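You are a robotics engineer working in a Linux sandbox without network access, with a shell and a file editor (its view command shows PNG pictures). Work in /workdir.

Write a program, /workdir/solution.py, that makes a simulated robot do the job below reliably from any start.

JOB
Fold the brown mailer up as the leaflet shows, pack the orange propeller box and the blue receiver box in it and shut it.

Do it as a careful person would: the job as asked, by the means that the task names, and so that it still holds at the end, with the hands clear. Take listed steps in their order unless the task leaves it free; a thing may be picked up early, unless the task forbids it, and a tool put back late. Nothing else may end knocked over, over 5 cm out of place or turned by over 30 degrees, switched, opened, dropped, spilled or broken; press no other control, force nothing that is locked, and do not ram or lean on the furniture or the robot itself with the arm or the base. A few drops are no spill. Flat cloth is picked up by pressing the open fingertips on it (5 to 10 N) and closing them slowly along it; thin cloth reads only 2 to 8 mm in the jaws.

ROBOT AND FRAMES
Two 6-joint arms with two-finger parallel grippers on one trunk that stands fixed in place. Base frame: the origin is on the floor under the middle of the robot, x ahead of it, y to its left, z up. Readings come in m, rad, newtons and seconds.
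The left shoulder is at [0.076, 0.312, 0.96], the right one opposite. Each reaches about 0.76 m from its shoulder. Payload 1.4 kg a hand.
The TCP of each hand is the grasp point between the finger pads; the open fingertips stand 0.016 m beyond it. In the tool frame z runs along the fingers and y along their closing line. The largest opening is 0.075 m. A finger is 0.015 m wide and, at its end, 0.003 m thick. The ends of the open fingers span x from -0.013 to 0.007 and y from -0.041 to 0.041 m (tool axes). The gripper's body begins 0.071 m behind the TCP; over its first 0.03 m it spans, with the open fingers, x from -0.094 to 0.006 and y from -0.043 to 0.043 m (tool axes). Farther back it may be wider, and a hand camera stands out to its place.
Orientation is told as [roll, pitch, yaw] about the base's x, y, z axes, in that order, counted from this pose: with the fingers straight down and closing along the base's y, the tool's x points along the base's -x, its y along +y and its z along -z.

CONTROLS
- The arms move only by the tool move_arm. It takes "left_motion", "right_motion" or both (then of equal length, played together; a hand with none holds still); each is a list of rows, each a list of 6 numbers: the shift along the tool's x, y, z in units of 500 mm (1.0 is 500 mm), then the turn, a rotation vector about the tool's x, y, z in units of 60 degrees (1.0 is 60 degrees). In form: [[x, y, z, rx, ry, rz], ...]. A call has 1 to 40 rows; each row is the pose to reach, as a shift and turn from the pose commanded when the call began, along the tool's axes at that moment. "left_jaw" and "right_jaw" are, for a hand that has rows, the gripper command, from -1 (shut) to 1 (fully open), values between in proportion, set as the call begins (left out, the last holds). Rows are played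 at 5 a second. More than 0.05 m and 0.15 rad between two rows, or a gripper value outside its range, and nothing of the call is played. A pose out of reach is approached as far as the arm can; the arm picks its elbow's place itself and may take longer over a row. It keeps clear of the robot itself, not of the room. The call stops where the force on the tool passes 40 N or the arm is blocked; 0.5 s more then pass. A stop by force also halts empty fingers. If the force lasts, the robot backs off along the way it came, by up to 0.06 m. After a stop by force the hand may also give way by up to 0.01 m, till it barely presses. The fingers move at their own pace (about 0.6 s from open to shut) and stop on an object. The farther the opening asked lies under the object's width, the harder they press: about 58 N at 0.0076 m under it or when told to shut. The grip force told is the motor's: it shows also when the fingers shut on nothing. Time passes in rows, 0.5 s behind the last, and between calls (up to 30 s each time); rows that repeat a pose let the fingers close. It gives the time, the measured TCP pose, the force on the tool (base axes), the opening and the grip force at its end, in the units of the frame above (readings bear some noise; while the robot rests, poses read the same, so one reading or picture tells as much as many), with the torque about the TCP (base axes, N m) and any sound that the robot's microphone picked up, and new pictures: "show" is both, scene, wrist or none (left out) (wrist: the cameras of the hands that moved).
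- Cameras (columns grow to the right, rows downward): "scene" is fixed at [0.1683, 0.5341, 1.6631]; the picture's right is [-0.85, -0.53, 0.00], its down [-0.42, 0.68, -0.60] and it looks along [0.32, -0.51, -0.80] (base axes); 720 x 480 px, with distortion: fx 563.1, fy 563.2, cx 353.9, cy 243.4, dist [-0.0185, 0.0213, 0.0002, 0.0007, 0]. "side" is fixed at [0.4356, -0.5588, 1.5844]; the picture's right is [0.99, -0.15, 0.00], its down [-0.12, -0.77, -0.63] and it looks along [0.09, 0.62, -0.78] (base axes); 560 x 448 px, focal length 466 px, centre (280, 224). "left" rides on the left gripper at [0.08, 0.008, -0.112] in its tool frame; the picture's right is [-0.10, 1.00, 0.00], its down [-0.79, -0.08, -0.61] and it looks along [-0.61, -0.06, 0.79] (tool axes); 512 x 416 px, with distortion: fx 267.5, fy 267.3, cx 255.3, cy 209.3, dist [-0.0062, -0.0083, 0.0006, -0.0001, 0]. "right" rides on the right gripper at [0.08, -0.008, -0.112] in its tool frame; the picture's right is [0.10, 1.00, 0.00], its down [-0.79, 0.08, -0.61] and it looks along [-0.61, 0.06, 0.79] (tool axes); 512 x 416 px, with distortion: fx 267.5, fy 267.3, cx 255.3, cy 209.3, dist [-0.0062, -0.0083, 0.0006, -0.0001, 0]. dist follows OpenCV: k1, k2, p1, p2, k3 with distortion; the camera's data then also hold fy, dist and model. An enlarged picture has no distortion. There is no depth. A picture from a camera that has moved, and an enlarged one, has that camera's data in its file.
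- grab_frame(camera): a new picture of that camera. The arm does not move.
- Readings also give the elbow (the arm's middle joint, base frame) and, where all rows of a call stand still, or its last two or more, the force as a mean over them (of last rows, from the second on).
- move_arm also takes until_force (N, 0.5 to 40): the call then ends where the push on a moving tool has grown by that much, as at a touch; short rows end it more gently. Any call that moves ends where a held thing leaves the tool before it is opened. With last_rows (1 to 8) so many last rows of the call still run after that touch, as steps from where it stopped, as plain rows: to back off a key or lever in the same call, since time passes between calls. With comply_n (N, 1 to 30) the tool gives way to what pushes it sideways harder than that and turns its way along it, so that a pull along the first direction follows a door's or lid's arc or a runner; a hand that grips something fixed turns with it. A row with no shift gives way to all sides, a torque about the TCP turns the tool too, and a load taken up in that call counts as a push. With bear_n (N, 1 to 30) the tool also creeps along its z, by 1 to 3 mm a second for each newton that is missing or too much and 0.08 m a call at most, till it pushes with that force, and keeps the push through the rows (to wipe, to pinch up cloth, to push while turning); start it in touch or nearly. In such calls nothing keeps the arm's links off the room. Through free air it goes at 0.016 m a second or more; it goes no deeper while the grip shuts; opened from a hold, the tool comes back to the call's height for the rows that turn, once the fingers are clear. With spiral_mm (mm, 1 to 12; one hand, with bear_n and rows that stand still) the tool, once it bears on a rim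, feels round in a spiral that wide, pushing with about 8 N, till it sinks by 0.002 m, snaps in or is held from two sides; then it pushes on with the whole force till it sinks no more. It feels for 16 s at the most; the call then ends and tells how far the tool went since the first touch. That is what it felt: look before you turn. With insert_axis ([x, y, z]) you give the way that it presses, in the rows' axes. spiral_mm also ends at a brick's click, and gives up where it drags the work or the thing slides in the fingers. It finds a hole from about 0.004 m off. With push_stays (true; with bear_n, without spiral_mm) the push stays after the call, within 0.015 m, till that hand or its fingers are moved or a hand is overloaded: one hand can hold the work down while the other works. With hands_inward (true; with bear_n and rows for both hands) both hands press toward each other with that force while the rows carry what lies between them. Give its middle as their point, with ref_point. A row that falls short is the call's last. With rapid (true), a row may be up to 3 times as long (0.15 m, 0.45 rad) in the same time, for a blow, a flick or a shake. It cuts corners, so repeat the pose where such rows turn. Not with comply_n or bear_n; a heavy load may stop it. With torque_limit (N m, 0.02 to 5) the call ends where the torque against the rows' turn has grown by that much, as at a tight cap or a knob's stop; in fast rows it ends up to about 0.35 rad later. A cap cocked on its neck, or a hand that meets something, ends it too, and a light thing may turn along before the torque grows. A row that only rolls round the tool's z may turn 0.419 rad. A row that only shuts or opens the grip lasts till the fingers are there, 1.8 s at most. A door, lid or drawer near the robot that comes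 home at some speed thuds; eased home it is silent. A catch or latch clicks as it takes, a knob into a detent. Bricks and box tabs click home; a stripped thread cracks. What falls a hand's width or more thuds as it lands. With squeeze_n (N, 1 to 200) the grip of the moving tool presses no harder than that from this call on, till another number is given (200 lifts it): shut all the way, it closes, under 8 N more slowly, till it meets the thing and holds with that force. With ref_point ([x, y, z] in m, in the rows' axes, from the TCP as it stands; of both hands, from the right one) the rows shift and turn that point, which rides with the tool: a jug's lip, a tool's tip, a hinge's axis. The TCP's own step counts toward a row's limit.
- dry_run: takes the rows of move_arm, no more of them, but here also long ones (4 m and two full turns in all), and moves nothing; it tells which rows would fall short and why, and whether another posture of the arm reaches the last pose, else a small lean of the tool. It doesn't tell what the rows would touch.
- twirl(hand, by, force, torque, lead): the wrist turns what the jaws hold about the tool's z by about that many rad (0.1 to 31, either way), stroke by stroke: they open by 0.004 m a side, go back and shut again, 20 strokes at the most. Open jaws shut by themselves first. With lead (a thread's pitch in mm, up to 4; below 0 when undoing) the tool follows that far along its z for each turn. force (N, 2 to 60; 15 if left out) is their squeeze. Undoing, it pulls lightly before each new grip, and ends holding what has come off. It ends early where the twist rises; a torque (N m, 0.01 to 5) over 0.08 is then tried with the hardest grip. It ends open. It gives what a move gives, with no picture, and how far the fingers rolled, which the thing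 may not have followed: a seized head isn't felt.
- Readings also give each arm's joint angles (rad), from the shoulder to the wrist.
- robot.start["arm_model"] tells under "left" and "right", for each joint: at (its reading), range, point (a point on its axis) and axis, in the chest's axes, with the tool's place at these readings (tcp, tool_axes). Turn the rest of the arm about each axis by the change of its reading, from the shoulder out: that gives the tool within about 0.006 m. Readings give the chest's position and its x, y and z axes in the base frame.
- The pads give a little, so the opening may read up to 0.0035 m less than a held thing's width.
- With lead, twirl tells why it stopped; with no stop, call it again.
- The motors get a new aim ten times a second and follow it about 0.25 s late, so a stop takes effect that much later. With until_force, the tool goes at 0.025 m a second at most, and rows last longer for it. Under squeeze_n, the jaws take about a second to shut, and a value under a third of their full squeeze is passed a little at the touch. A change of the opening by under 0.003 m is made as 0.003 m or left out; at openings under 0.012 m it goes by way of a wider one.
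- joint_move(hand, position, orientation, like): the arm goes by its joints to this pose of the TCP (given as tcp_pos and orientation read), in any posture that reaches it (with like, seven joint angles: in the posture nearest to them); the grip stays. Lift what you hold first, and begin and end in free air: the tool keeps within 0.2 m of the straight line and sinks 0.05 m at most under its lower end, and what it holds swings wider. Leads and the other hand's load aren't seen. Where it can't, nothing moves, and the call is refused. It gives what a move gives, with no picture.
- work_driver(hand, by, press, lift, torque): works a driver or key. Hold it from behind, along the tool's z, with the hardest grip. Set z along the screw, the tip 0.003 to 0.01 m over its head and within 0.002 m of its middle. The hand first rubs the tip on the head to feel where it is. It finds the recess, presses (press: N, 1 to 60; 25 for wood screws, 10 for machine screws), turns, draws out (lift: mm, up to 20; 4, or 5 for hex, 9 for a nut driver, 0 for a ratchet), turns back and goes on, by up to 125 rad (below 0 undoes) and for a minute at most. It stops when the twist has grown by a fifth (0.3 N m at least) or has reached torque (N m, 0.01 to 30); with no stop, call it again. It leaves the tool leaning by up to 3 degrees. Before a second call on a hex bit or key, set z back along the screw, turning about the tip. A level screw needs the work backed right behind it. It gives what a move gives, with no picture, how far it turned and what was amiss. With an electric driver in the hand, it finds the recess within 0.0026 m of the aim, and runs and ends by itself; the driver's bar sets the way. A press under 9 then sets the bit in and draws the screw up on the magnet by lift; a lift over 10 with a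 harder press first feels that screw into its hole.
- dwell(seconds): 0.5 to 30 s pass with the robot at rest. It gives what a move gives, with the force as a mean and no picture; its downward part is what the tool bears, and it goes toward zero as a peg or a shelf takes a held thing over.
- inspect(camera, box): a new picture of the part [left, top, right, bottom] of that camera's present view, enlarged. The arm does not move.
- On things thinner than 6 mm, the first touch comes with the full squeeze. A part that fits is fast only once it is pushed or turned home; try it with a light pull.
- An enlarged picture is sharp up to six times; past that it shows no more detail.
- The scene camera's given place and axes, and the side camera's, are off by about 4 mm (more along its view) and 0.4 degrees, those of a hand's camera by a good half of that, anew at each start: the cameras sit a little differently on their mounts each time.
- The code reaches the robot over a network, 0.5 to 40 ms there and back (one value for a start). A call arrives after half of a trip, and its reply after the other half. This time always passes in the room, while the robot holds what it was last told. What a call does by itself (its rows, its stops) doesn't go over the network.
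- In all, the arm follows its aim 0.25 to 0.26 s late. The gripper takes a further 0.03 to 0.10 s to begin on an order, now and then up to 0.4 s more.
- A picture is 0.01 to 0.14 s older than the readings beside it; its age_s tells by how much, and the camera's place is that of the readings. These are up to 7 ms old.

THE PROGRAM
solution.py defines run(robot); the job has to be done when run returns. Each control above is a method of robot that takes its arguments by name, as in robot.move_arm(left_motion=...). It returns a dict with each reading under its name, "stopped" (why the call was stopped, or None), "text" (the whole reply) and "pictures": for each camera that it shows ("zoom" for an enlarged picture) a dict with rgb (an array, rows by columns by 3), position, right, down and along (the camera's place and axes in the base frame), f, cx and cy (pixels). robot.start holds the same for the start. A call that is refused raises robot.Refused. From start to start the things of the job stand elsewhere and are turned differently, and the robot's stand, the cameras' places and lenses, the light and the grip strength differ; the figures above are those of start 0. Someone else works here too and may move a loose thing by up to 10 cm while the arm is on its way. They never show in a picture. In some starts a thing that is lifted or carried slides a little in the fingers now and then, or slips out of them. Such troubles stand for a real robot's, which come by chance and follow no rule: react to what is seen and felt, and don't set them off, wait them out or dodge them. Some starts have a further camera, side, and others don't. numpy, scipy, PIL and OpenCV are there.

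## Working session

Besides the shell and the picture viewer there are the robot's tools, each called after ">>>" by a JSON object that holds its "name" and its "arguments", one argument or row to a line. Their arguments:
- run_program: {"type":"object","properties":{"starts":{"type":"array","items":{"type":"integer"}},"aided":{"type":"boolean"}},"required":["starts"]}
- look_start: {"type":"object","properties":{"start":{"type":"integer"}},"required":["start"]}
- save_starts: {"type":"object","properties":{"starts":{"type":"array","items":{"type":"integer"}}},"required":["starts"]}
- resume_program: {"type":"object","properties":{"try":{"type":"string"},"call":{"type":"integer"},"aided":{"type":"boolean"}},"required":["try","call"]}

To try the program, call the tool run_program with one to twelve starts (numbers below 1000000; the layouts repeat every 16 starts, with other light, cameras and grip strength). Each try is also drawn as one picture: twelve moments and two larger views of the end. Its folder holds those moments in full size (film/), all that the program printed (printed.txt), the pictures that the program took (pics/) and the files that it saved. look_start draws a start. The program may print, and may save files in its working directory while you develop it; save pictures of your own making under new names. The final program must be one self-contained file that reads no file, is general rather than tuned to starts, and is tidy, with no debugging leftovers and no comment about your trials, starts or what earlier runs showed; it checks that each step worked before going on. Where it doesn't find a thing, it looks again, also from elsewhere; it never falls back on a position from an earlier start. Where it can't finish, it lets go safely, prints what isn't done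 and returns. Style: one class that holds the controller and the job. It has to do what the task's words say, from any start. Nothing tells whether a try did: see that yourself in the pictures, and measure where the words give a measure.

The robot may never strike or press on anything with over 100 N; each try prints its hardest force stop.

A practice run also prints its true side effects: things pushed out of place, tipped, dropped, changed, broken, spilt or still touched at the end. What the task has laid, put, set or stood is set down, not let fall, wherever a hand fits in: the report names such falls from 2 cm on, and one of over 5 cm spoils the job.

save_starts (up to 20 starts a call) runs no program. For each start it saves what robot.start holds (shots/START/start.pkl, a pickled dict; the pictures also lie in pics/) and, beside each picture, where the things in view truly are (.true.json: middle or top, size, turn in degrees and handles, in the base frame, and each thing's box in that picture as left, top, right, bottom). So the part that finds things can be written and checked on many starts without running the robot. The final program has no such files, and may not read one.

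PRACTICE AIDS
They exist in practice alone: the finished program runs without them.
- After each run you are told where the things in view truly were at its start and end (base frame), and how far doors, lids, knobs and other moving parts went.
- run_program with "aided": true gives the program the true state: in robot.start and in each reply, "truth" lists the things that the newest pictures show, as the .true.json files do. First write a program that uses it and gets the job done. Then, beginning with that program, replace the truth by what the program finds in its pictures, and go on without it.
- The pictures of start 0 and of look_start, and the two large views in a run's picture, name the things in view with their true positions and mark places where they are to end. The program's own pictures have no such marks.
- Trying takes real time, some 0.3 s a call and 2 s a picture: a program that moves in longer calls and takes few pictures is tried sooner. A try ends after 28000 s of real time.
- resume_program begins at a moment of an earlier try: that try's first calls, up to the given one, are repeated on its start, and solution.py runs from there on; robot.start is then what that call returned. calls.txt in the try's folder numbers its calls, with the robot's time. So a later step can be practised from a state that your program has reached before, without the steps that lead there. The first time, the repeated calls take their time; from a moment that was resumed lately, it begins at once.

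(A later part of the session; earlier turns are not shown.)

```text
truly, at the start (base frame, m): brown mailer middle [0.392, -0.06, 0.741], turned -84.0 degrees; orange propeller box middle [0.579, 0.179, 0.748], turned 143.0 degrees; brown mailer inside top [0.396, -0.06, 0.742], turned -84.0 degrees; blue receiver box middle [0.53, -0.328, 0.748], turned -76.0 degrees; quadcopter motor middle [0.334, -0.57, 0.754], turned 30.0 degrees; quadcopter motor middle [0.334, -0.635, 0.754], turned -50.0 degrees; yellow flight battery middle [0.409, -0.565, 0.75], turned -78.0 degrees; arm middle [0.406, 0.555, 0.763], turned -140.0 degrees; orange propeller middle [0.489, -0.565, 0.768], turned -95.0 degrees; gold thumb nut middle [0.459, 0.546, 0.768], turned -90.0 degrees; scrap tray middle [0.469, 0.345, 0.755], turned -90.0 degrees; top deck middle [0.459, 0.6, 0.766], turned -90.0 degrees; blue propeller middle [0.544, -0.565, 0.768], turned -92.0 degrees; carbon bottom plate middle [0.459, 0.6, 0.754], turned -90.0 degrees; arm middle [0.406, 0.645, 0.763], turned 140.0 degrees; long peg board middle [0.544, -0.565, 0.755], turned -90.0 degrees
truly, at the end (base frame, m): brown mailer middle [0.41, -0.067, 0.741], turned -94.0 degrees; orange propeller box middle [0.441, -0.07, 0.75], turned 86.0 degrees; brown mailer inside top [0.414, -0.067, 0.742], turned -94.0 degrees; blue receiver box middle [0.399, -0.065, 0.75], turned -93.0 degrees; brown mailer right wall top middle [0.405, -0.15, 0.798], turned to 89.3 degrees (shut 90.0, open 0.0); scrap tray middle [0.469, 0.345, 0.755], turned -90.0 degrees; brown mailer right outer wall middle [0.405, -0.153, 0.77], turned to 89.5 degrees (shut 90.0, open 0.0); brown mailer right inner wall middle [0.405,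 -0.148, 0.77], turned to 89.9 degrees (shut 90.0, open 0.0); brown mailer right lid wing middle [0.406, -0.144, 0.775], turned to 91.6 degrees (shut 90.0, open 0.0); arm middle [0.406, 0.555, 0.763], turned -140.0 degrees; quadcopter motor middle [0.334, -0.57, 0.754], turned 30.0 degrees; gold thumb nut middle [0.459, 0.546, 0.768], turned -90.0 degrees; brown mailer lid middle [0.411, -0.067, 0.796], turned to 91.5 degrees (shut 90.0, open 0.0); yellow flight battery middle [0.409, -0.565, 0.75], turned -78.0 degrees; brown mailer front wall middle [0.359, -0.064, 0.769], turned to 89.4 degrees (shut 90.0, open 0.0); brown mailer tuck flap middle [0.361, -0.064, 0.768], turned to 88.1 degrees (shut 90.0, open 0.0)
truly, parts that move: brown mailer right inner wall turns from 90 (shut) to 0 (open) degrees: -0 at the start, -0 to 105 on the way, 89.9 at the end; brown mailer right front ear turns from 90 (shut) to 0 (open) degrees: -0 at the start, -12.3 to 149.2 on the way, 89.4 at the end; brown mailer right wall top turns from 90 (shut) to 0 (open) degrees: -0 at the start, -1.7 to 103.8 on the way, 89.3 at the end; brown mailer right outer wall turns from 90 (shut) to 0 (open) degrees: -0 at the start, -0.2 to 92.6 on the way, 89.5 at the end; brown mailer left inner wall turns from 90 (shut) to 0 (open) degrees: -0 at the start, -0.4 to 102.9 on the way, 91.5 at the end; brown mailer right back ear turns from 90 (shut) to 0 (open) degrees: 0 at the start, -23.3 to 142.5 on the way, 89.4 at the end; brown mailer left wall top turns from 90 (shut) to 0 (open) degrees: -0 at the start, -1.2 to 92.7 on the way, 87.7 at the end; brown mailer front wall turns from 90 (shut) to 0 (open) degrees: 0 at the start, 0 to 143.9 on the way, 89.4 at the end

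start 131: the program ran to its end; ended at 1370 s after 728 calls; force stops 0; side effects: none; picture: runs/103_start131/film.png
truly, at the start (base frame, m): brown mailer middle [0.299, 0.006, 0.741], turned -110.0 degrees; orange propeller box middle [0.519, 0.227, 0.748], turned 118.0 degrees; brown mailer inside top [0.302, 0.005, 0.742], turned -110.0 degrees; blue receiver box middle [0.32, -0.282, 0.748], turned 29.0 degrees; brown mailer right back ear middle [0.336, -0.12, 0.741], turned to 0.0 degrees (shut 90.0, open 0.0); brown mailer right lid wing middle [0.415, -0.14, 0.741], turned to 0.0 degrees (shut 90.0, open 0.0); scrap tray middle [0.369, 0.495, 0.755], turned -90.0 degrees; brown mailer right wall top middle [0.25, -0.131, 0.741], turned to -0.0 degrees (shut 90.0, open 0.0); brown mailer right inner wall middle [0.24, -0.159, 0.741], turned to -0.0 degrees (shut 90.0, open 0.0); brown mailer right outer wall middle [0.26, -0.102, 0.741], turned to -0.0 degrees (shut 90.0, open 0.0); brown mailer back wall middle [0.374, -0.021, 0.741], turned to -0.0 degrees (shut 90.0, open 0.0); brown mailer lid middle [0.447, -0.047, 0.741], turned to -0.0 degrees (shut 90.0, open 0.0); brown mailer tuck flap middle [0.518, -0.073, 0.741], turned to -0.0 degrees (shut 90.0, open 0.0); brown mailer right front ear middle [0.19, -0.067, 0.741], turned to -0.0 degrees (shut 90.0, open 0.0); arm middle [0.306, 0.705, 0.763], turned -140.0 degrees; gold thumb nut middle [0.359, 0.696, 0.768], turned -90.0 degrees
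truly, at the end (base frame, m): brown mailer middle [0.414, -0.022, 0.741], turned -92.0 degrees; orange propeller box middle [0.443, -0.022, 0.75], turned 88.0 degrees; blue receiver box middle [0.401, -0.022, 0.75], turned 88.0 degrees; yellow flight battery middle [0.309, -0.415, 0.75], turned -78.0 degrees; orange propeller middle [0.389, -0.415, 0.768], turned -95.0 degrees; quadcopter motor middle [0.234, -0.42, 0.754], turned 30.0 degrees; blue propeller middle [0.444, -0.415, 0.768], turned -92.0 degrees; quadcopter motor middle [0.234, -0.485, 0.754], turned -50.0 degrees; long peg board middle [0.444, -0.415, 0.755], turned -90.0 degrees; white aerial middle [0.499, -0.415, 0.79], turned -90.0 degrees; scrap tray middle [0.369, 0.495, 0.755], turned -90.0 degrees; brown mailer right wall top middle [0.411, -0.106, 0.798], turned to 88.9 degrees (shut 90.0, open 0.0); brown mailer right front ear middle [0.382, -0.104, 0.768], turned to 89.4 degrees (shut 90.0, open 0.0); brown mailer right outer wall middle [0.411, -0.108, 0.77], turned to 89.5 degrees (shut 90.0, open 0.0); brown mailer right inner wall middle [0.411, -0.103, 0.77], turned to 90.4 degrees (shut 90.0, open 0.0); brown mailer right lid wing middle [0.411, -0.1, 0.775], turned to 89.0 degrees (shut 90.0, open 0.0)
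truly, parts that move: brown mailer right back ear turns from 90 (shut) to 0 (open) degrees: 0 at the start, -20.8 to 139.9 on the way, 89.4 at the end; brown mailer right lid wing turns from 90 (shut) to 0 (open) degrees: 0 at the start, 0 to 148.9 on the way, 89 at the end; brown mailer right wall top turns from 90 (shut) to 0 (open) degrees: -0 at the start, -1.6 to 103.7 on the way, 88.9 at the end; brown mailer right inner wall turns from 90 (shut) to 0 (open) degrees: -0 at the start, -0.1 to 108.3 on the way, 90.4 at the end; brown mailer right outer wall turns from 90 (shut) to 0 (open) degrees: -0 at the start, -0.3 to 90.6 on the way, 89.5 at the end; brown mailer back wall turns from 90 (shut) to 0 (open) degrees: -0 at the start, -0.8 to 149.6 on the way, 90.9 at the end; brown mailer lid turns from 90 (shut) to 0 (open) degrees: -0 at the start, -60.4 to 91.5 on the way, 91.5 at the end; brown mailer tuck flap turns from 90 (shut) to 0 (open) degrees: -0 at the start, -0 to 115.9 on the way, 88 at the end

start 132: the program ran to its end; ended at 1350 s after 695 calls; force stops 0; side effects: none; picture: runs/103_start132/film.png
truly, at the start (base frame, m): brown mailer middle [0.464, -0.021, 0.741], turned -173.0 degrees; orange propeller box middle [0.525, 0.203, 0.748], turned 83.0 degrees; brown mailer inside top [0.465, -0.025, 0.742], turned -173.0 degrees; blue receiver box middle [0.522, -0.341, 0.748], turned 143.0 degrees; quadcopter motor middle [0.334, -0.52, 0.754], turned 30.0 degrees; quadcopter motor middle [0.334, -0.585, 0.754], turned -50.0 degrees; arm middle [0.406, 0.605, 0.763], turned -140.0 degrees; yellow flight battery middle [0.409, -0.515, 0.75], turned -78.0 degrees; gold thumb nut middle [0.459, 0.596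, 0.768], turned -90.0 degrees; orange propeller middle [0.489, -0.515, 0.768], turned -95.0 degrees; top deck middle [0.459, 0.65, 0.766], turned -90.0 degrees; scrap tray middle [0.469, 0.395, 0.755], turned -90.0 degrees; carbon bottom plate middle [0.459, 0.65, 0.754], turned -90.0 degrees; arm middle [0.512, 0.605, 0.763], turned -40.0 degrees; arm middle [0.406, 0.695, 0.763], turned 140.0 degrees; gold thumb nut middle [0.459, 0.704, 0.768], turned -90.0 degrees
truly, at the end (base frame, m): brown mailer middle [0.412, -0.036, 0.741], turned -91.0 degrees; orange propeller box middle [0.442, -0.037, 0.75], turned -91.0 degrees; brown mailer inside top [0.416, -0.036, 0.742], turned -91.0 degrees; blue receiver box middle [0.4, -0.034, 0.75], turned -91.0 degrees; scrap tray middle [0.469, 0.395, 0.755], turned -90.0 degrees; quadcopter motor middle [0.334, -0.52, 0.754], turned 30.0 degrees; brown mailer right wall top middle [0.411, -0.12, 0.798], turned to 91.8 degrees (shut 90.0, open 0.0); yellow flight battery middle [0.409, -0.515, 0.75], turned -78.0 degrees; brown mailer right outer wall middle [0.411, -0.122, 0.77], turned to 89.5 degrees (shut 90.0, open 0.0); brown mailer right inner wall middle [0.411, -0.117, 0.77], turned to 87.5 degrees (shut 90.0, open 0.0); brown mailer right lid wing middle [0.411, -0.113, 0.775], turned to 91.7 degrees (shut 90.0, open 0.0); orange propeller middle [0.489, -0.515, 0.768], turned -95.0 degrees; quadcopter motor middle [0.334, -0.585, 0.754], turned -50.0 degrees; arm middle [0.406, 0.605, 0.763], turned -140.0 degrees; brown mailer left wall top middle [0.414, 0.048, 0.798], turned to 94.7 degrees (shut 90.0, open 0.0); brown mailer left front ear middle [0.384, 0.048, 0.768], turned to 89.4 degrees (shut 90.0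, open 0.0)
truly, parts that move: brown mailer right lid wing turns from 90 (shut) to 0 (open) degrees: 0 at the start, 0 to 154.5 on the way, 91.7 at the end; brown mailer tuck flap turns from 90 (shut) to 0 (open) degrees: -0 at the start, -0 to 123.1 on the way, 88.3 at the end; brown mailer right back ear turns from 90 (shut) to 0 (open) degrees: 0 at the start, -18.4 to 146.1 on the way, 89.4 at the end; brown mailer lid turns from 90 (shut) to 0 (open) degrees: -0 at the start, -59.1 to 91.3 on the way, 91.2 at the end; brown mailer right inner wall turns from 90 (shut) to 0 (open) degrees: -0 at the start, -0.2 to 107.3 on the way, 87.5 at the end; brown mailer front wall turns from 90 (shut) to 0 (open) degrees: 0 at the start, 0 to 145.1 on the way, 89.3 at the end; brown mailer left front ear turns from 90 (shut) to 0 (open) degrees: -0 at the start, -14.7 to 145.7 on the way, 89.4 at the end; brown mailer left outer wall turns from 90 (shut) to 0 (open) degrees: -0 at the start, -0.2 to 92.6 on the way, 89.6 at the end

start 133: the program ran to its end; ended at 1422 s after 759 calls; force stops 1, the hardest at 40 N; side effects: none; picture: runs/103_start133/film.png
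truly, at the start (base frame, m): brown mailer middle [0.447, 0.033, 0.741], turned 57.0 degrees; orange propeller box middle [0.423, 0.302, 0.748], turned -111.0 degrees; brown mailer inside top [0.443, 0.035, 0.742], turned 57.0 degrees; blue receiver box middle [0.594, -0.22, 0.748], turned -137.0 degrees; yellow flight battery middle [0.359, -0.465, 0.75], turned -78.0 degrees; orange propeller middle [0.439, -0.465, 0.768], turned -95.0 degrees; quadcopter motor middle [0.284, -0.535, 0.754], turned -50.0 degrees; quadcopter motor middle [0.284, -0.47, 0.754], turned 30.0 degrees; arm middle [0.356, 0.655, 0.763], turned -140.0 degrees; gold thumb nut middle [0.409, 0.646, 0.768], turned -90.0 degrees; blue propeller middle [0.494, -0.465, 0.768], turned -92.0 degrees; white aerial middle [0.549, -0.465, 0.79], turned -90.0 degrees; long peg board middle [0.494, -0.465, 0.755], turned -90.0 degrees; top deck middle [0.409, 0.7, 0.766], turned -90.0 degrees; scrap tray middle [0.419, 0.445, 0.755], turned -90.0 degrees; carbon bottom plate middle [0.409, 0.7, 0.754], turned -90.0 degrees
truly, at the end (base frame, m): brown mailer middle [0.407, -0.026, 0.741], turned -92.0 degrees; orange propeller box middle [0.435, -0.027, 0.75], turned 87.0 degrees; brown mailer inside top [0.411, -0.027, 0.742], turned -92.0 degrees; blue receiver box middle [0.393, -0.025, 0.75], turned -92.0 degrees; quadcopter motor middle [0.284, -0.47, 0.754], turned 30.0 degrees; yellow flight battery middle [0.359, -0.465, 0.75], turned -78.0 degrees; scrap tray middle [0.419, 0.445, 0.755], turned -90.0 degrees; orange propeller middle [0.439, -0.465, 0.768], turned -95.0 degrees; quadcopter motor middle [0.284, -0.535, 0.754], turned -50.0 degrees; brown mailer right wall top middle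 [0.404, -0.11, 0.798], turned to 88.6 degrees (shut 90.0, open 0.0); brown mailer right front ear middle [0.375, -0.109, 0.768], turned to 89.4 degrees (shut 90.0, open 0.0); blue propeller middle [0.494, -0.465, 0.768], turned -92.0 degrees; brown mailer right outer wall middle [0.404, -0.112, 0.77], turned to 89.5 degrees (shut 90.0, open 0.0); brown mailer right inner wall middle [0.404, -0.107, 0.77], turned to 90.6 degrees (shut 90.0, open 0.0); brown mailer right lid wing middle [0.404, -0.103, 0.775], turned to 92.0 degrees (shut 90.0, open 0.0); long peg board middle [0.494, -0.465, 0.755], turned -90.0 degrees
truly, parts that move: brown mailer right lid wing turns from 90 (shut) to 0 (open) degrees: 0 at the start, 0 to 155.2 on the way, 92 at the end; brown mailer tuck flap turns from 90 (shut) to 0 (open) degrees: -0 at the start, -1.7 to 116 on the way, 88.1 at the end; brown mailer lid turns from 90 (shut) to 0 (open) degrees: -0 at the start, -58.8 to 91.5 on the way, 91.5 at the end; brown mailer right back ear turns from 90 (shut) to 0 (open) degrees: 0 at the start, -18.2 to 143.3 on the way, 89.4 at the end; brown mailer left inner wall turns from 90 (shut) to 0 (open) degrees: -0 at the start, -0.9 to 108.4 on the way, 84.1 at the end; brown mailer back wall turns from 90 (shut) to 0 (open) degrees: -0 at the start, -0.3 to 148.7 on the way, 90.9 at the end; brown mailer right outer wall turns from 90 (shut) to 0 (open) degrees: -0 at the start, -0.3 to 92 on the way, 89.5 at the end; brown mailer right wall top turns from 90 (shut) to 0 (open) degrees: -0 at the start, -3.3 to 103.5 on the way, 88.6 at the end

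start 134: the program ran to its end; ended at 1305 s after 699 calls; force stops 0; side effects: none; picture: runs/103_start134/film.png
truly, at the start (base frame, m): brown mailer middle [0.424, -0.001, 0.741], turned -61.0 degrees; orange propeller box middle [0.375, 0.277, 0.748], turned 63.0 degrees; brown mailer inside top [0.427, 0.001, 0.742], turned -61.0 degrees; blue receiver box middle [0.571, -0.301, 0.748], turned -44.0 degrees; quadcopter motor middle [0.284, -0.47, 0.754], turned 30.0 degrees; quadcopter motor middle [0.284, -0.535, 0.754], turned -50.0 degrees; yellow flight battery middle [0.359, -0.465, 0.75], turned -78.0 degrees; scrap tray middle [0.419, 0.445, 0.755], turned -90.0 degrees; arm middle [0.356, 0.655, 0.763], turned -140.0 degrees; orange propeller middle [0.439, -0.465, 0.768], turned -95.0 degrees; gold thumb nut middle [0.409, 0.646, 0.768], turned -90.0 degrees; blue propeller middle [0.494, -0.465, 0.768], turned -92.0 degrees; long peg board middle [0.494, -0.465, 0.755], turned -90.0 degrees; white aerial middle [0.549, -0.465, 0.79], turned -90.0 degrees; top deck middle [0.409, 0.7, 0.766], turned -90.0 degrees; arm middle [0.462, 0.655, 0.763], turned -40.0 degrees
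truly, at the end (base frame, m): brown mailer middle [0.406, -0.026, 0.741], turned -91.0 degrees; orange propeller box middle [0.436, -0.029, 0.75], turned -91.0 degrees; brown mailer inside top [0.41, -0.026, 0.742], turned -91.0 degrees; blue receiver box middle [0.394, -0.025, 0.75], turned -91.0 degrees; quadcopter motor middle [0.284, -0.47, 0.754], turned 30.0 degrees; yellow flight battery middle [0.359, -0.465, 0.75], turned -78.0 degrees; scrap tray middle [0.419, 0.445, 0.755], turned -90.0 degrees; orange propeller middle [0.439, -0.465, 0.768], turned -95.0 degrees; brown mailer right wall top middle [0.404, -0.109, 0.798], turned to 85.0 degrees (shut 90.0, open 0.0); brown mailer right front ear middle [0.374, -0.108, 0.768], turned to 89.4 degrees (shut 90.0, open 0.0); blue propeller middle [0.494, -0.465, 0.768], turned -92.0 degrees; brown mailer right outer wall middle [0.404, -0.112, 0.77], turned to 89.5 degrees (shut 90.0, open 0.0); brown mailer right inner wall middle [0.404, -0.106, 0.771], turned to 94.3 degrees (shut 90.0, open 0.0); brown mailer right lid wing middle [0.404, -0.102, 0.775], turned to 92.7 degrees (shut 90.0, open 0.0); long peg board middle [0.494, -0.465, 0.755], turned -90.0 degrees; white aerial middle [0.549, -0.465, 0.79], turned -90.0 degrees
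truly, parts that move: brown mailer left inner wall turns from 90 (shut) to 0 (open) degrees: -0 at the start, -0.1 to 108.9 on the way, 85.5 at the end; brown mailer left wall top turns from 90 (shut) to 0 (open) degrees: -0 at the start, -2.1 to 95 on the way, 93.8 at the end; brown mailer right front ear turns from 90 (shut) to 0 (open) degrees: -0 at the start, -19.4 to 150.9 on the way, 89.4 at the end; brown mailer left outer wall turns from 90 (shut) to 0 (open) degrees: -0 at the start, -0.3 to 92.1 on the way, 89.5 at the end; brown mailer left back ear turns from 90 (shut) to 0 (open) degrees: 0 at the start, -12.4 to 142.7 on the way, 89.5 at the end; brown mailer left lid wing turns from 90 (shut) to 0 (open) degrees: 0 at the start, -0.1 to 155.1 on the way, 92.1 at the end; brown mailer back wall turns from 90 (shut) to 0 (open) degrees: -0 at the start, -0.2 to 146.7 on the way, 91.3 at the end; brown mailer lid turns from 90 (shut) to 0 (open) degrees: -0 at the start, -57.5 to 91.1 on the way, 91 at the end

start 135: the program ran to its end; ended at 1277 s after 685 calls; force stops 0; side effects: none; picture: runs/103_start135/film.png
truly, at the start (base frame, m): brown mailer middle [0.337, 0.014, 0.741], turned 175.0 degrees; orange propeller box middle [0.365, 0.201, 0.748], turned -11.0 degrees; brown mailer inside top [0.336, 0.01, 0.742], turned 175.0 degrees; blue receiver box middle [0.405, -0.323, 0.748], turned 58.0 degrees; scrap tray middle [0.369, 0.445, 0.755], turned -90.0 degrees; gold thumb nut middle [0.359, 0.646, 0.768], turned -90.0 degrees; arm middle [0.306, 0.655, 0.763], turned -140.0 degrees; brown mailer lid middle [0.323, -0.143, 0.741], turned to -0.0 degrees (shut 90.0, open 0.0); arm middle [0.412, 0.655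, 0.763], turned -40.0 degrees; brown mailer back wall middle [0.33, -0.065, 0.741], turned to -0.0 degrees (shut 90.0, open 0.0); brown mailer right lid wing middle [0.224, -0.135, 0.741], turned to 0.0 degrees (shut 90.0, open 0.0); brown mailer tuck flap middle [0.316, -0.218, 0.741], turned to -0.0 degrees (shut 90.0, open 0.0); top deck middle [0.359, 0.7, 0.766], turned -90.0 degrees; brown mailer right back ear middle [0.225, -0.054, 0.741], turned to 0.0 degrees (shut 90.0, open 0.0); brown mailer left lid wing middle [0.421, -0.153, 0.741], turned to 0.0 degrees (shut 90.0, open 0.0); brown mailer left back ear middle [0.435, -0.073, 0.741], turned to 0.0 degrees (shut 90.0, open 0.0)
truly, at the end (base frame, m): brown mailer middle [0.412, -0.022, 0.741], turned -94.0 degrees; orange propeller box middle [0.442, -0.024, 0.75], turned -94.0 degrees; blue receiver box middle [0.4, -0.016, 0.75], turned 85.0 degrees; scrap tray middle [0.369, 0.445, 0.755], turned -90.0 degrees; yellow flight battery middle [0.309, -0.465, 0.75], turned -78.0 degrees; orange propeller middle [0.389, -0.465, 0.768], turned -95.0 degrees; quadcopter motor middle [0.234, -0.47, 0.754], turned 30.0 degrees; blue propeller middle [0.444, -0.465, 0.768], turned -92.0 degrees; long peg board middle [0.444, -0.465, 0.755], turned -90.0 degrees; white aerial middle [0.499, -0.465, 0.79], turned -90.0 degrees; brown mailer right wall top middle [0.407, -0.105, 0.798], turned to 86.8 degrees (shut 90.0, open 0.0); quadcopter motor middle [0.234, -0.535, 0.754], turned -50.0 degrees; brown mailer right outer wall middle [0.406, -0.108, 0.77], turned to 89.5 degrees (shut 90.0, open 0.0); brown mailer right inner wall middle [0.407, -0.103, 0.77], turned to 92.4 degrees (shut 90.0, open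 0.0); brown mailer right lid wing middle [0.407, -0.099, 0.775], turned to 91.7 degrees (shut 90.0, open 0.0); brown mailer left wall top middle [0.417, 0.062, 0.798], turned to 88.2 degrees (shut 90.0, open 0.0)
truly, parts that move: brown mailer lid turns from 90 (shut) to 0 (open) degrees: -0 at the start, -59.8 to 91.5 on the way, 91.5 at the end; brown mailer back wall turns from 90 (shut) to 0 (open) degrees: -0 at the start, -0.2 to 149.7 on the way, 90.9 at the end; brown mailer right lid wing turns from 90 (shut) to 0 (open) degrees: 0 at the start, 0 to 154.5 on the way, 91.7 at the end; brown mailer tuck flap turns from 90 (shut) to 0 (open) degrees: -0 at the start, -0 to 118 on the way, 88.1 at the end; brown mailer right back ear turns from 90 (shut) to 0 (open) degrees: 0 at the start, -21.2 to 146.1 on the way, 89.5 at the end; brown mailer left lid wing turns from 90 (shut) to 0 (open) degrees: 0 at the start, 0 to 152.5 on the way, 90.4 at the end; brown mailer left back ear turns from 90 (shut) to 0 (open) degrees: 0 at the start, -21.2 to 139.7 on the way, 89.5 at the end; brown mailer front wall turns from 90 (shut) to 0 (open) degrees: 0 at the start, 0 to 145.6 on the way, 89.4 at the end

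start 136: the program ran to its end; ended at 1335 s after 703 calls; force stops 0; side effects: none; picture: runs/103_start136/film.png
truly, at the start (base frame, m): brown mailer middle [0.391, -0.023, 0.741], turned -159.0 degrees; orange propeller box middle [0.323, 0.196, 0.748], turned 96.0 degrees; brown mailer inside top [0.393, -0.027, 0.742], turned -159.0 degrees; blue receiver box middle [0.336, -0.42, 0.748], turned 20.0 degrees; brown mailer right lid wing middle [0.356, -0.207, 0.741], turned to 0.0 degrees (shut 90.0, open 0.0); brown mailer right back ear middle [0.321, -0.134, 0.741], turned to 0.0 degrees (shut 90.0, open 0.0); brown mailer lid middle [0.448, -0.17, 0.741], turned to -0.0 degrees (shut 90.0, open 0.0); brown mailer back wall middle [0.42, -0.097, 0.741], turned to -0.0 degrees (shut 90.0, open 0.0); brown mailer tuck flap middle [0.475, -0.241, 0.741], turned to -0.0 degrees (shut 90.0, open 0.0); brown mailer right outer wall middle [0.284, -0.064, 0.741], turned to -0.0 degrees (shut 90.0, open 0.0); brown mailer right wall top middle [0.256, -0.075, 0.741], turned to -0.0 degrees (shut 90.0, open 0.0); brown mailer right inner wall middle [0.228, -0.086, 0.741], turned to -0.0 degrees (shut 90.0, open 0.0); brown mailer right front ear middle [0.265, 0.012, 0.741], turned to -0.0 degrees (shut 90.0, open 0.0); brown mailer front wall middle [0.363, 0.051, 0.741], turned to 0.0 degrees (shut 90.0, open 0.0); brown mailer left lid wing middle [0.54, -0.136, 0.741], turned to 0.0 degrees (shut 90.0, open 0.0); brown mailer left back ear middle [0.518, -0.058, 0.741], turned to 0.0 degrees (shut 90.0, open 0.0)
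truly, at the end (base frame, m): brown mailer middle [0.409, -0.069, 0.741], turned -92.0 degrees; orange propeller box middle [0.439, -0.069, 0.75], turned 89.0 degrees; brown mailer inside top [0.413, -0.069, 0.742], turned -92.0 degrees; blue receiver box middle [0.396, -0.066, 0.75], turned 88.0 degrees; scrap tray middle [0.419, 0.345, 0.755], turned -90.0 degrees; brown mailer right wall top middle [0.406, -0.153, 0.798], turned to 90.4 degrees (shut 90.0, open 0.0); brown mailer right outer wall middle [0.405, -0.155, 0.77], turned to 89.5 degrees (shut 90.0, open 0.0); brown mailer right inner wall middle [0.406, -0.15, 0.77], turned to 88.9 degrees (shut 90.0, open 0.0); brown mailer right lid wing middle [0.406, -0.146, 0.775], turned to 92.1 degrees (shut 90.0, open 0.0); arm middle [0.356, 0.555, 0.763], turned -140.0 degrees; gold thumb nut middle [0.409, 0.546, 0.768], turned -90.0 degrees; quadcopter motor middle [0.284, -0.57, 0.754], turned 30.0 degrees; yellow flight battery middle [0.359, -0.565, 0.75], turned -78.0 degrees; brown mailer lid middle [0.409, -0.069, 0.796], turned to 91.3 degrees (shut 90.0, open 0.0); brown mailer front wall middle [0.358, -0.067, 0.769], turned to 89.3 degrees (shut 90.0, open 0.0); brown mailer tuck flap middle [0.36, -0.067, 0.768], turned to 88.3 degrees (shut 90.0, open 0.0)
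truly, parts that move: brown mailer right lid wing turns from 90 (shut) to 0 (open) degrees: 0 at the start, 0 to 155.2 on the way, 92.1 at the end; brown mailer right back ear turns from 90 (shut) to 0 (open) degrees: 0 at the start, -26.8 to 143.8 on the way, 89.4 at the end; brown mailer lid turns from 90 (shut) to 0 (open) degrees: -0 at the start, -62.1 to 91.3 on the way, 91.3 at the end; brown mailer back wall turns from 90 (shut) to 0 (open) degrees: -0 at the start, -0.4 to 151.6 on the way, 91.1 at the end; brown mailer tuck flap turns from 90 (shut) to 0 (open) degrees: -0 at the start, -0 to 126 on the way, 88.3 at the end; brown mailer right outer wall turns from 90 (shut) to 0 (open) degrees: -0 at the start, -0.2 to 91.7 on the way, 89.5 at the end; brown mailer right wall top turns from 90 (shut) to 0 (open) degrees: -0 at the start, -2.7 to 103.5 on the way, 90.4 at the end; brown mailer right inner wall turns from 90 (shut) to 0 (open) degrees: -0 at the start, -0 to 106.6 on the way, 88.9 at the end

start 142: the program ran to its end; ended at 1430 s after 759 calls; force stops 0; side effects: none; picture: runs/103_start142/film.png
truly, at the start (base frame, m): brown mailer middle [0.47, -0.167, 0.741], turned -105.0 degrees; orange propeller box middle [0.652, 0.103, 0.748], turned 27.0 degrees; brown mailer inside top [0.474, -0.168, 0.742], turned -105.0 degrees; blue receiver box middle [0.472, -0.34, 0.75], turned 26.0 degrees; arm middle [0.456, 0.555, 0.763], turned -140.0 degrees; scrap tray middle [0.519, 0.345, 0.755], turned -90.0 degrees; quadcopter motor middle [0.384, -0.57, 0.754], turned 30.0 degrees; gold thumb nut middle [0.509, 0.546, 0.768], turned -90.0 degrees; quadcopter motor middle [0.384, -0.635, 0.754], turned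 -50.0 degrees; top deck middle [0.509, 0.6, 0.766], turned -90.0 degrees; arm middle [0.456, 0.645, 0.763], turned 140.0 degrees; carbon bottom plate middle [0.509, 0.6, 0.754], turned -90.0 degrees; yellow flight battery middle [0.459, -0.565, 0.75], turned -78.0 degrees; arm middle [0.562, 0.555, 0.763], turned -40.0 degrees; gold thumb nut middle [0.509, 0.654, 0.768], turned -90.0 degrees; brown mailer right inner wall middle [0.426, -0.336, 0.741], turned to -0.0 degrees (shut 90.0, open 0.0)
truly, at the end (base frame, m): brown mailer middle [0.415, -0.069, 0.741], turned -94.0 degrees; orange propeller box middle [0.444, -0.073, 0.75], turned -94.0 degrees; brown mailer inside top [0.419, -0.07, 0.742], turned -94.0 degrees; blue receiver box middle [0.402, -0.067, 0.75], turned 86.0 degrees; brown mailer right wall top middle [0.409, -0.153, 0.798], turned to 88.2 degrees (shut 90.0, open 0.0); brown mailer right outer wall middle [0.409, -0.155, 0.77], turned to 89.5 degrees (shut 90.0, open 0.0); brown mailer right inner wall middle [0.409, -0.15, 0.77], turned to 91.0 degrees (shut 90.0, open 0.0); brown mailer right lid wing middle [0.409, -0.146, 0.775], turned to 92.2 degrees (shut 90.0, open 0.0); scrap tray middle [0.519, 0.345, 0.755], turned -90.0 degrees; arm middle [0.456, 0.555, 0.763], turned -140.0 degrees; quadcopter motor middle [0.384, -0.57, 0.754], turned 30.0 degrees; brown mailer lid middle [0.415, -0.069, 0.796], turned to 91.3 degrees (shut 90.0, open 0.0); brown mailer front wall middle [0.363, -0.066, 0.769], turned to 89.3 degrees (shut 90.0, open 0.0); brown mailer tuck flap middle [0.365, -0.066, 0.768], turned to 88.3 degrees (shut 90.0, open 0.0); yellow flight battery middle [0.459, -0.565, 0.75], turned -78.0 degrees; gold thumb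 nut middle [0.509, 0.546, 0.768], turned -90.0 degrees
truly, parts that move: brown mailer right inner wall turns from 90 (shut) to 0 (open) degrees: -0 at the start, -0.5 to 106.8 on the way, 91 at the end; brown mailer right front ear turns from 90 (shut) to 0 (open) degrees: -0 at the start, -10.9 to 148.4 on the way, 89.4 at the end; brown mailer right wall top turns from 90 (shut) to 0 (open) degrees: 0 at the start, 0 to 103.7 on the way, 88.2 at the end; brown mailer right outer wall turns from 90 (shut) to 0 (open) degrees: -0 at the start, -0.3 to 92.2 on the way, 89.5 at the end; brown mailer front wall turns from 90 (shut) to 0 (open) degrees: -0 at the start, -0.1 to 143.2 on the way, 89.3 at the end; brown mailer right back ear turns from 90 (shut) to 0 (open) degrees: 0.5 at the start, -23.3 to 144.9 on the way, 89.5 at the end; brown mailer back wall turns from 90 (shut) to 0 (open) degrees: 0 at the start, -0.1 to 150.5 on the way, 91.1 at the end; brown mailer left inner wall turns from 90 (shut) to 0 (open) degrees: 0 at the start, -0.1 to 107.9 on the way, 93.4 at the end

start 143: the program ran to its end; ended at 1400 s after 740 calls; force stops 0; side effects: none; picture: runs/103_start143/film.png
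truly, at the start (base frame, m): brown mailer middle [0.451, 0.067, 0.741], turned -89.0 degrees; orange propeller box middle [0.656, 0.296, 0.748], turned -115.0 degrees; brown mailer inside top [0.455, 0.067, 0.742], turned -89.0 degrees; blue receiver box middle [0.52, -0.239, 0.748], turned 134.0 degrees; quadcopter motor middle [0.384, -0.47, 0.754], turned 30.0 degrees; quadcopter motor middle [0.384, -0.535, 0.754], turned -50.0 degrees; yellow flight battery middle [0.459, -0.465, 0.75], turned -78.0 degrees; arm middle [0.456, 0.656, 0.763], turned -140.0 degrees; orange propeller middle [0.539, -0.465, 0.768], turned -95.0 degrees; gold thumb nut middle [0.509, 0.646, 0.768], turned -90.0 degrees; blue propeller middle [0.594, -0.465, 0.768], turned -92.0 degrees; scrap tray middle [0.519, 0.445, 0.755], turned -90.0 degrees; top deck middle [0.509, 0.7, 0.766], turned -90.0 degrees; arm middle [0.455, 0.745, 0.763], turned 140.0 degrees; long peg board middle [0.594, -0.465, 0.755], turned -90.0 degrees; carbon bottom plate middle [0.509, 0.7, 0.754], turned -90.0 degrees
truly, at the end (base frame, m): brown mailer middle [0.402, -0.024, 0.741], turned -94.0 degrees; orange propeller box middle [0.43, -0.027, 0.75], turned 87.0 degrees; brown mailer inside top [0.406, -0.024, 0.742], turned -94.0 degrees; quadcopter motor middle [0.384, -0.47, 0.754], turned 30.0 degrees; brown mailer right wall top middle [0.397, -0.107, 0.798], turned to 88.7 degrees (shut 90.0, open 0.0); yellow flight battery middle [0.459, -0.465, 0.75], turned -78.0 degrees; brown mailer right front ear middle [0.368, -0.105, 0.768], turned to 89.4 degrees (shut 90.0, open 0.0); quadcopter motor middle [0.384, -0.535, 0.754], turned -50.0 degrees; brown mailer right outer wall middle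 [0.397, -0.109, 0.77], turned to 89.5 degrees (shut 90.0, open 0.0); brown mailer right inner wall middle [0.397, -0.104, 0.77], turned to 90.6 degrees (shut 90.0, open 0.0); brown mailer right lid wing middle [0.397, -0.1, 0.775], turned to 92.2 degrees (shut 90.0, open 0.0); scrap tray middle [0.519, 0.445, 0.755], turned -90.0 degrees; brown mailer left wall top middle [0.407, 0.06, 0.798], turned to 87.0 degrees (shut 90.0, open 0.0); orange propeller middle [0.539, -0.465, 0.768], turned -95.0 degrees; brown mailer left front ear middle [0.378, 0.062, 0.768], turned to 89.4 degrees (shut 90.0, open 0.0); brown mailer left outer wall middle [0.408, 0.062, 0.77], turned to 89.5 degrees (shut 90.0, open 0.0)
truly, parts that move: brown mailer left inner wall turns from 90 (shut) to 0 (open) degrees: -0 at the start, -0.1 to 104.6 on the way, 92.3 at the end; brown mailer left front ear turns from 90 (shut) to 0 (open) degrees: -0 at the start, -20.9 to 147.6 on the way, 89.4 at the end; brown mailer left wall top turns from 90 (shut) to 0 (open) degrees: -0 at the start, -0.1 to 92.3 on the way, 87 at the end; brown mailer left outer wall turns from 90 (shut) to 0 (open) degrees: -0 at the start, -0.3 to 91.7 on the way, 89.5 at the end; brown mailer front wall turns from 90 (shut) to 0 (open) degrees: 0 at the start, 0 to 146.8 on the way, 89.4 at the end; brown mailer left back ear turns from 90 (shut) to 0 (open) degrees: 0 at the start, -19.7 to 140.2 on the way, 89.5 at the end; brown mailer right inner wall turns from 90 (shut) to 0 (open) degrees: -0 at the start, -0.2 to 108.1 on the way, 90.6 at the end; brown mailer left lid wing turns from 90 (shut) to 0 (open) degrees: 0 at the start, 0 to 156.5 on the way, 93 at the end
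```

```bash
cd /workdir && cat ver.py && python ver.py 103
```

```text
import sys
from util import *
ims=[]
for d in sorted(glob.glob(f'runs/{sys.argv[1]}_start*')):
    fs=sorted(glob.glob(f'{d}/pics/*_right.png'),key=lambda f:int(f.split('/')[-1].split('_')[0]))
    t=open(d+'/printed.txt').read()
    if t: print(d,t)
    im=np.hstack([np.array(Image.open(fs[k]).convert('RGB').crop((150,0,365,215))) for k in(-6,-1)]).copy()
    cv2.putText(im,d.split('start')[1],(3,18),0,.6,(255,255,0),2); ims.append(im)
sheet(ims,3,'v/a.png')
```

View /workdir/v/a.png

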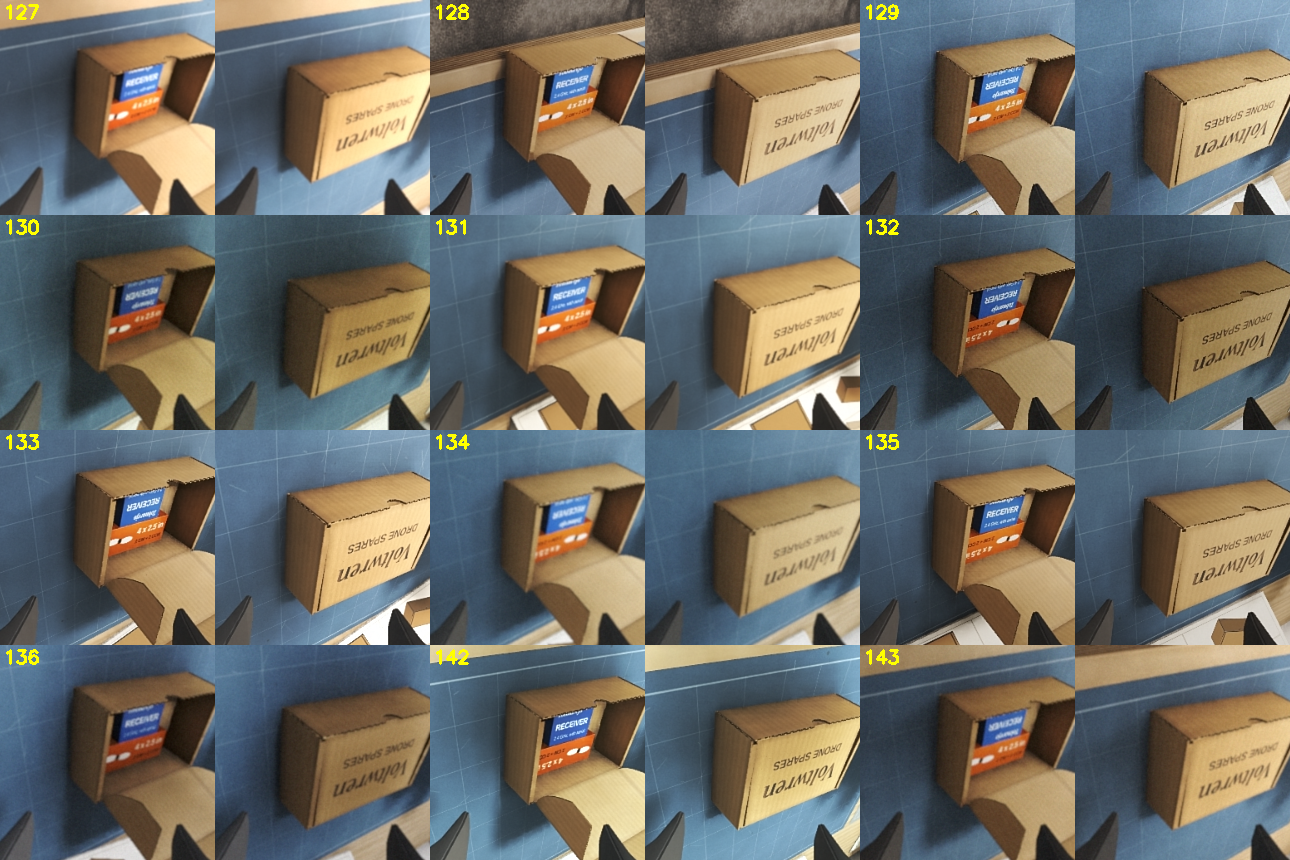

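>>> {"name": "run_program", "arguments": {
  "starts": [137,138,139,140,141,153,154,155,156,157,158,149]
}}

```text
start 137: the program ran to its end; ended at 1420 s after 771 calls; force stops 0; side effects: none; picture: runs/104_start137/film.png
truly, at the start (base frame, m): brown mailer middle [0.463, -0.127, 0.741], turned -128.0 degrees; orange propeller box middle [0.339, 0.097, 0.748], turned -4.0 degrees; brown mailer inside top [0.466, -0.129, 0.742], turned -128.0 degrees; blue receiver box middle [0.401, -0.369, 0.748], turned 176.0 degrees; brown mailer right inner wall middle [0.356, -0.266, 0.741], turned to -0.0 degrees (shut 90.0, open 0.0); brown mailer right wall top middle [0.374, -0.242, 0.741], turned to -0.0 degrees (shut 90.0, open 0.0); brown mailer right outer wall middle [0.393, -0.217, 0.741], turned to -0.0 degrees (shut 90.0, open 0.0); brown mailer right back ear middle [0.46, -0.258, 0.741], turned to 0.0 degrees (shut 90.0, open 0.0); brown mailer right front ear middle [0.337, -0.163, 0.741], turned to -0.0 degrees (shut 90.0, open 0.0); arm middle [0.406, 0.555, 0.763], turned -140.0 degrees; scrap tray middle [0.469, 0.345, 0.755], turned -90.0 degrees; brown mailer right lid wing middle [0.529, -0.302, 0.741], turned to 0.0 degrees (shut 90.0, open 0.0); gold thumb nut middle [0.459, 0.546, 0.768], turned -90.0 degrees; brown mailer back wall middle [0.526, -0.176, 0.741], turned to -0.0 degrees (shut 90.0, open 0.0); brown mailer front wall middle [0.401, -0.078, 0.741], turned to 0.0 degrees (shut 90.0, open 0.0); top deck middle [0.459, 0.6, 0.766], turned -90.0 degrees
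truly, at the end (base frame, m): brown mailer middle [0.406, -0.07, 0.741], turned -92.0 degrees; orange propeller box middle [0.436, -0.074, 0.75], turned -92.0 degrees; brown mailer inside top [0.41, -0.07, 0.742], turned -92.0 degrees; blue receiver box middle [0.394, -0.069, 0.75], turned 88.0 degrees; brown mailer right wall top middle [0.402, -0.154, 0.798], turned to 89.3 degrees (shut 90.0, open 0.0); scrap tray middle [0.469, 0.345, 0.755], turned -90.0 degrees; brown mailer right outer wall middle [0.402, -0.156, 0.77], turned to 89.5 degrees (shut 90.0, open 0.0); brown mailer right inner wall middle [0.402, -0.151, 0.77], turned to 90.0 degrees (shut 90.0, open 0.0); brown mailer right lid wing middle [0.403, -0.147, 0.775], turned to 91.5 degrees (shut 90.0, open 0.0); arm middle [0.406, 0.555, 0.763], turned -140.0 degrees; quadcopter motor middle [0.334, -0.57, 0.754], turned 30.0 degrees; yellow flight battery middle [0.409, -0.565, 0.75], turned -78.0 degrees; gold thumb nut middle [0.459, 0.546, 0.768], turned -90.0 degrees; brown mailer lid middle [0.406, -0.07, 0.796], turned to 91.4 degrees (shut 90.0, open 0.0); brown mailer front wall middle [0.355, -0.068, 0.769], turned to 89.4 degrees (shut 90.0, open 0.0); brown mailer tuck flap middle [0.357, -0.068, 0.768], turned to 88.1 degrees (shut 90.0, open 0.0)
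truly, parts that move: brown mailer right inner wall turns from 90 (shut) to 0 (open) degrees: -0 at the start, -0.5 to 107.9 on the way, 90 at the end; brown mailer right wall top turns from 90 (shut) to 0 (open) degrees: -0 at the start, -0 to 103.7 on the way, 89.3 at the end; brown mailer right outer wall turns from 90 (shut) to 0 (open) degrees: -0 at the start, -0.2 to 92 on the way, 89.5 at the end; brown mailer right back ear turns from 90 (shut) to 0 (open) degrees: 0 at the start, -23.1 to 142 on the way, 89.4 at the end; brown mailer right front ear turns from 90 (shut) to 0 (open) degrees: -0 at the start, -14.5 to 146.4 on the way, 89.4 at the end; brown mailer right lid wing turns from 90 (shut) to 0 (open) degrees: 0 at the start, 0 to 154.3 on the way, 91.5 at the end; brown mailer back wall turns from 90 (shut) to 0 (open) degrees: -0 at the start, -0.5 to 150.4 on the way, 90.9 at the end; brown mailer front wall turns from 90 (shut) to 0 (open) degrees: 0 at the start, 0 to 145 on the way, 89.4 at the end

start 138: the program ran to its end; ended at 1382 s after 737 calls; force stops 0; side effects: none; picture: runs/104_start138/film.png
truly, at the start (base frame, m): brown mailer middle [0.472, -0.019, 0.741], turned -93.0 degrees; orange propeller box middle [0.538, 0.252, 0.748], turned 76.0 degrees; brown mailer inside top [0.476, -0.019, 0.742], turned -93.0 degrees; blue receiver box middle [0.565, -0.236, 0.748], turned -60.0 degrees; brown mailer left front ear middle [0.4, 0.091, 0.741], turned to -0.0 degrees (shut 90.0, open 0.0); brown mailer front wall middle [0.393, -0.014, 0.741], turned to 0.0 degrees (shut 90.0, open 0.0); brown mailer left outer wall middle [0.478, 0.096, 0.741], turned to -0.0 degrees (shut 90.0, open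 0.0); brown mailer left wall top middle [0.48, 0.126, 0.741], turned to -0.0 degrees (shut 90.0, open 0.0); quadcopter motor middle [0.384, -0.485, 0.754], turned -50.0 degrees; brown mailer left inner wall middle [0.481, 0.156, 0.741], turned to -0.0 degrees (shut 90.0, open 0.0); quadcopter motor middle [0.384, -0.42, 0.754], turned 30.0 degrees; brown mailer right front ear middle [0.388, -0.12, 0.741], turned to -0.0 degrees (shut 90.0, open 0.0); yellow flight battery middle [0.459, -0.415, 0.75], turned -78.0 degrees; brown mailer left back ear middle [0.555, 0.082, 0.741], turned to 0.0 degrees (shut 90.0, open 0.0); brown mailer back wall middle [0.551, -0.023, 0.741], turned to -0.0 degrees (shut 90.0, open 0.0); brown mailer right outer wall middle [0.465, -0.133, 0.741], turned to -0.0 degrees (shut 90.0, open 0.0)
truly, at the end (base frame, m): brown mailer middle [0.41, -0.025, 0.741], turned -95.0 degrees; orange propeller box middle [0.44, -0.029, 0.75], turned -95.0 degrees; brown mailer inside top [0.414, -0.026, 0.742], turned -95.0 degrees; blue receiver box middle [0.398, -0.022, 0.75], turned 85.0 degrees; quadcopter motor middle [0.384, -0.42, 0.754], turned 30.0 degrees; quadcopter motor middle [0.384, -0.485, 0.754], turned -50.0 degrees; yellow flight battery middle [0.459, -0.415, 0.75], turned -78.0 degrees; brown mailer right wall top middle [0.403, -0.109, 0.798], turned to 87.7 degrees (shut 90.0, open 0.0); brown mailer right outer wall middle [0.403, -0.111, 0.77], turned to 89.5 degrees (shut 90.0, open 0.0); brown mailer right inner wall middle [0.403, -0.106, 0.77], turned to 91.6 degrees (shut 90.0, open 0.0); brown mailer right lid wing middle [0.403, -0.101, 0.775], turned to 92.6 degrees (shut 90.0, open 0.0); orange propeller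 middle [0.539, -0.415, 0.768], turned -95.0 degrees; brown mailer left wall top middle [0.417, 0.058, 0.798], turned to 86.9 degrees (shut 90.0, open 0.0); brown mailer left front ear middle [0.388, 0.061, 0.768], turned to 89.4 degrees (shut 90.0, open 0.0); scrap tray middle [0.519, 0.495, 0.755], turned -90.0 degrees; brown mailer left outer wall middle [0.418, 0.06, 0.77], turned to 89.5 degrees (shut 90.0, open 0.0)
truly, parts that move: brown mailer left front ear turns from 90 (shut) to 0 (open) degrees: -0 at the start, -15.3 to 148.8 on the way, 89.4 at the end; brown mailer front wall turns from 90 (shut) to 0 (open) degrees: 0 at the start, 0 to 145.4 on the way, 89.3 at the end; brown mailer left outer wall turns from 90 (shut) to 0 (open) degrees: -0 at the start, -0.2 to 92.2 on the way, 89.5 at the end; brown mailer left wall top turns from 90 (shut) to 0 (open) degrees: -0 at the start, -2.2 to 94.7 on the way, 86.9 at the end; brown mailer left inner wall turns from 90 (shut) to 0 (open) degrees: -0 at the start, -0.1 to 107.3 on the way, 92.3 at the end; brown mailer right front ear turns from 90 (shut) to 0 (open) degrees: -0 at the start, -15.3 to 149.4 on the way, 89.4 at the end; brown mailer left back ear turns from 90 (shut) to 0 (open) degrees: 0 at the start, -17.8 to 142.3 on the way, 89.5 at the end; brown mailer back wall turns from 90 (shut) to 0 (open) degrees: -0 at the start, -0.1 to 148.6 on the way, 91.1 at the end

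start 139: the program ran to its end; ended at 1525 s after 831 calls; force stops 0; side effects: none; picture: runs/104_start139/film.png
truly, at the start (base frame, m): brown mailer middle [0.299, -0.056, 0.741], turned -106.0 degrees; orange propeller box middle [0.447, 0.141, 0.748], turned 97.0 degrees; brown mailer inside top [0.303, -0.057, 0.742], turned -106.0 degrees; blue receiver box middle [0.309, -0.406, 0.748], turned 24.0 degrees; scrap tray middle [0.369, 0.395, 0.755], turned -90.0 degrees; arm middle [0.306, 0.605, 0.763], turned -140.0 degrees; gold thumb nut middle [0.359, 0.596, 0.768], turned -90.0 degrees; brown mailer right back ear middle [0.346, -0.179, 0.741], turned to 0.0 degrees (shut 90.0, open 0.0); brown mailer right inner wall middle [0.252, -0.225, 0.741], turned to -0.0 degrees (shut 90.0, open 0.0); brown mailer right wall top middle [0.26, -0.196, 0.741], turned to -0.0 degrees (shut 90.0, open 0.0); brown mailer right outer wall middle [0.269, -0.166, 0.741], turned to -0.0 degrees (shut 90.0, open 0.0); arm middle [0.412, 0.605, 0.763], turned -40.0 degrees; brown mailer right lid wing middle [0.426, -0.194, 0.741], turned to 0.0 degrees (shut 90.0, open 0.0); top deck middle [0.359, 0.65, 0.766], turned -90.0 degrees; brown mailer right front ear middle [0.196, -0.137, 0.741], turned to -0.0 degrees (shut 90.0, open 0.0); carbon bottom plate middle [0.359, 0.65, 0.754], turned -90.0 degrees
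truly, at the end (base frame, m): brown mailer middle [0.4, -0.04, 0.741], turned -89.0 degrees; orange propeller box middle [0.43, -0.041, 0.75], turned 91.0 degrees; brown mailer inside top [0.404, -0.04, 0.742], turned -89.0 degrees; blue receiver box middle [0.388, -0.039, 0.75], turned 91.0 degrees; scrap tray middle [0.369, 0.395, 0.755], turned -90.0 degrees; yellow flight battery middle [0.309, -0.515, 0.75], turned -78.0 degrees; orange propeller middle [0.389, -0.515, 0.768], turned -95.0 degrees; brown mailer right lid wing middle [0.425, -0.117, 0.846], turned to 91.6 degrees (shut 90.0, open 0.0); brown mailer right wall top middle [0.401, -0.124, 0.798], turned to 88.8 degrees (shut 90.0, open 0.0); quadcopter motor middle [0.234, -0.52, 0.754], turned 30.0 degrees; brown mailer right front ear middle [0.372, -0.124, 0.768], turned to 89.4 degrees (shut 90.0, open 0.0); brown mailer right outer wall middle [0.401, -0.126, 0.77], turned to 89.5 degrees (shut 90.0, open 0.0); brown mailer right inner wall middle [0.401, -0.121, 0.77], turned to 90.5 degrees (shut 90.0, open 0.0); blue propeller middle [0.444, -0.515, 0.768], turned -92.0 degrees; long peg board middle [0.444, -0.515, 0.755], turned -90.0 degrees; white aerial middle [0.499, -0.515, 0.79], turned -90.0 degrees
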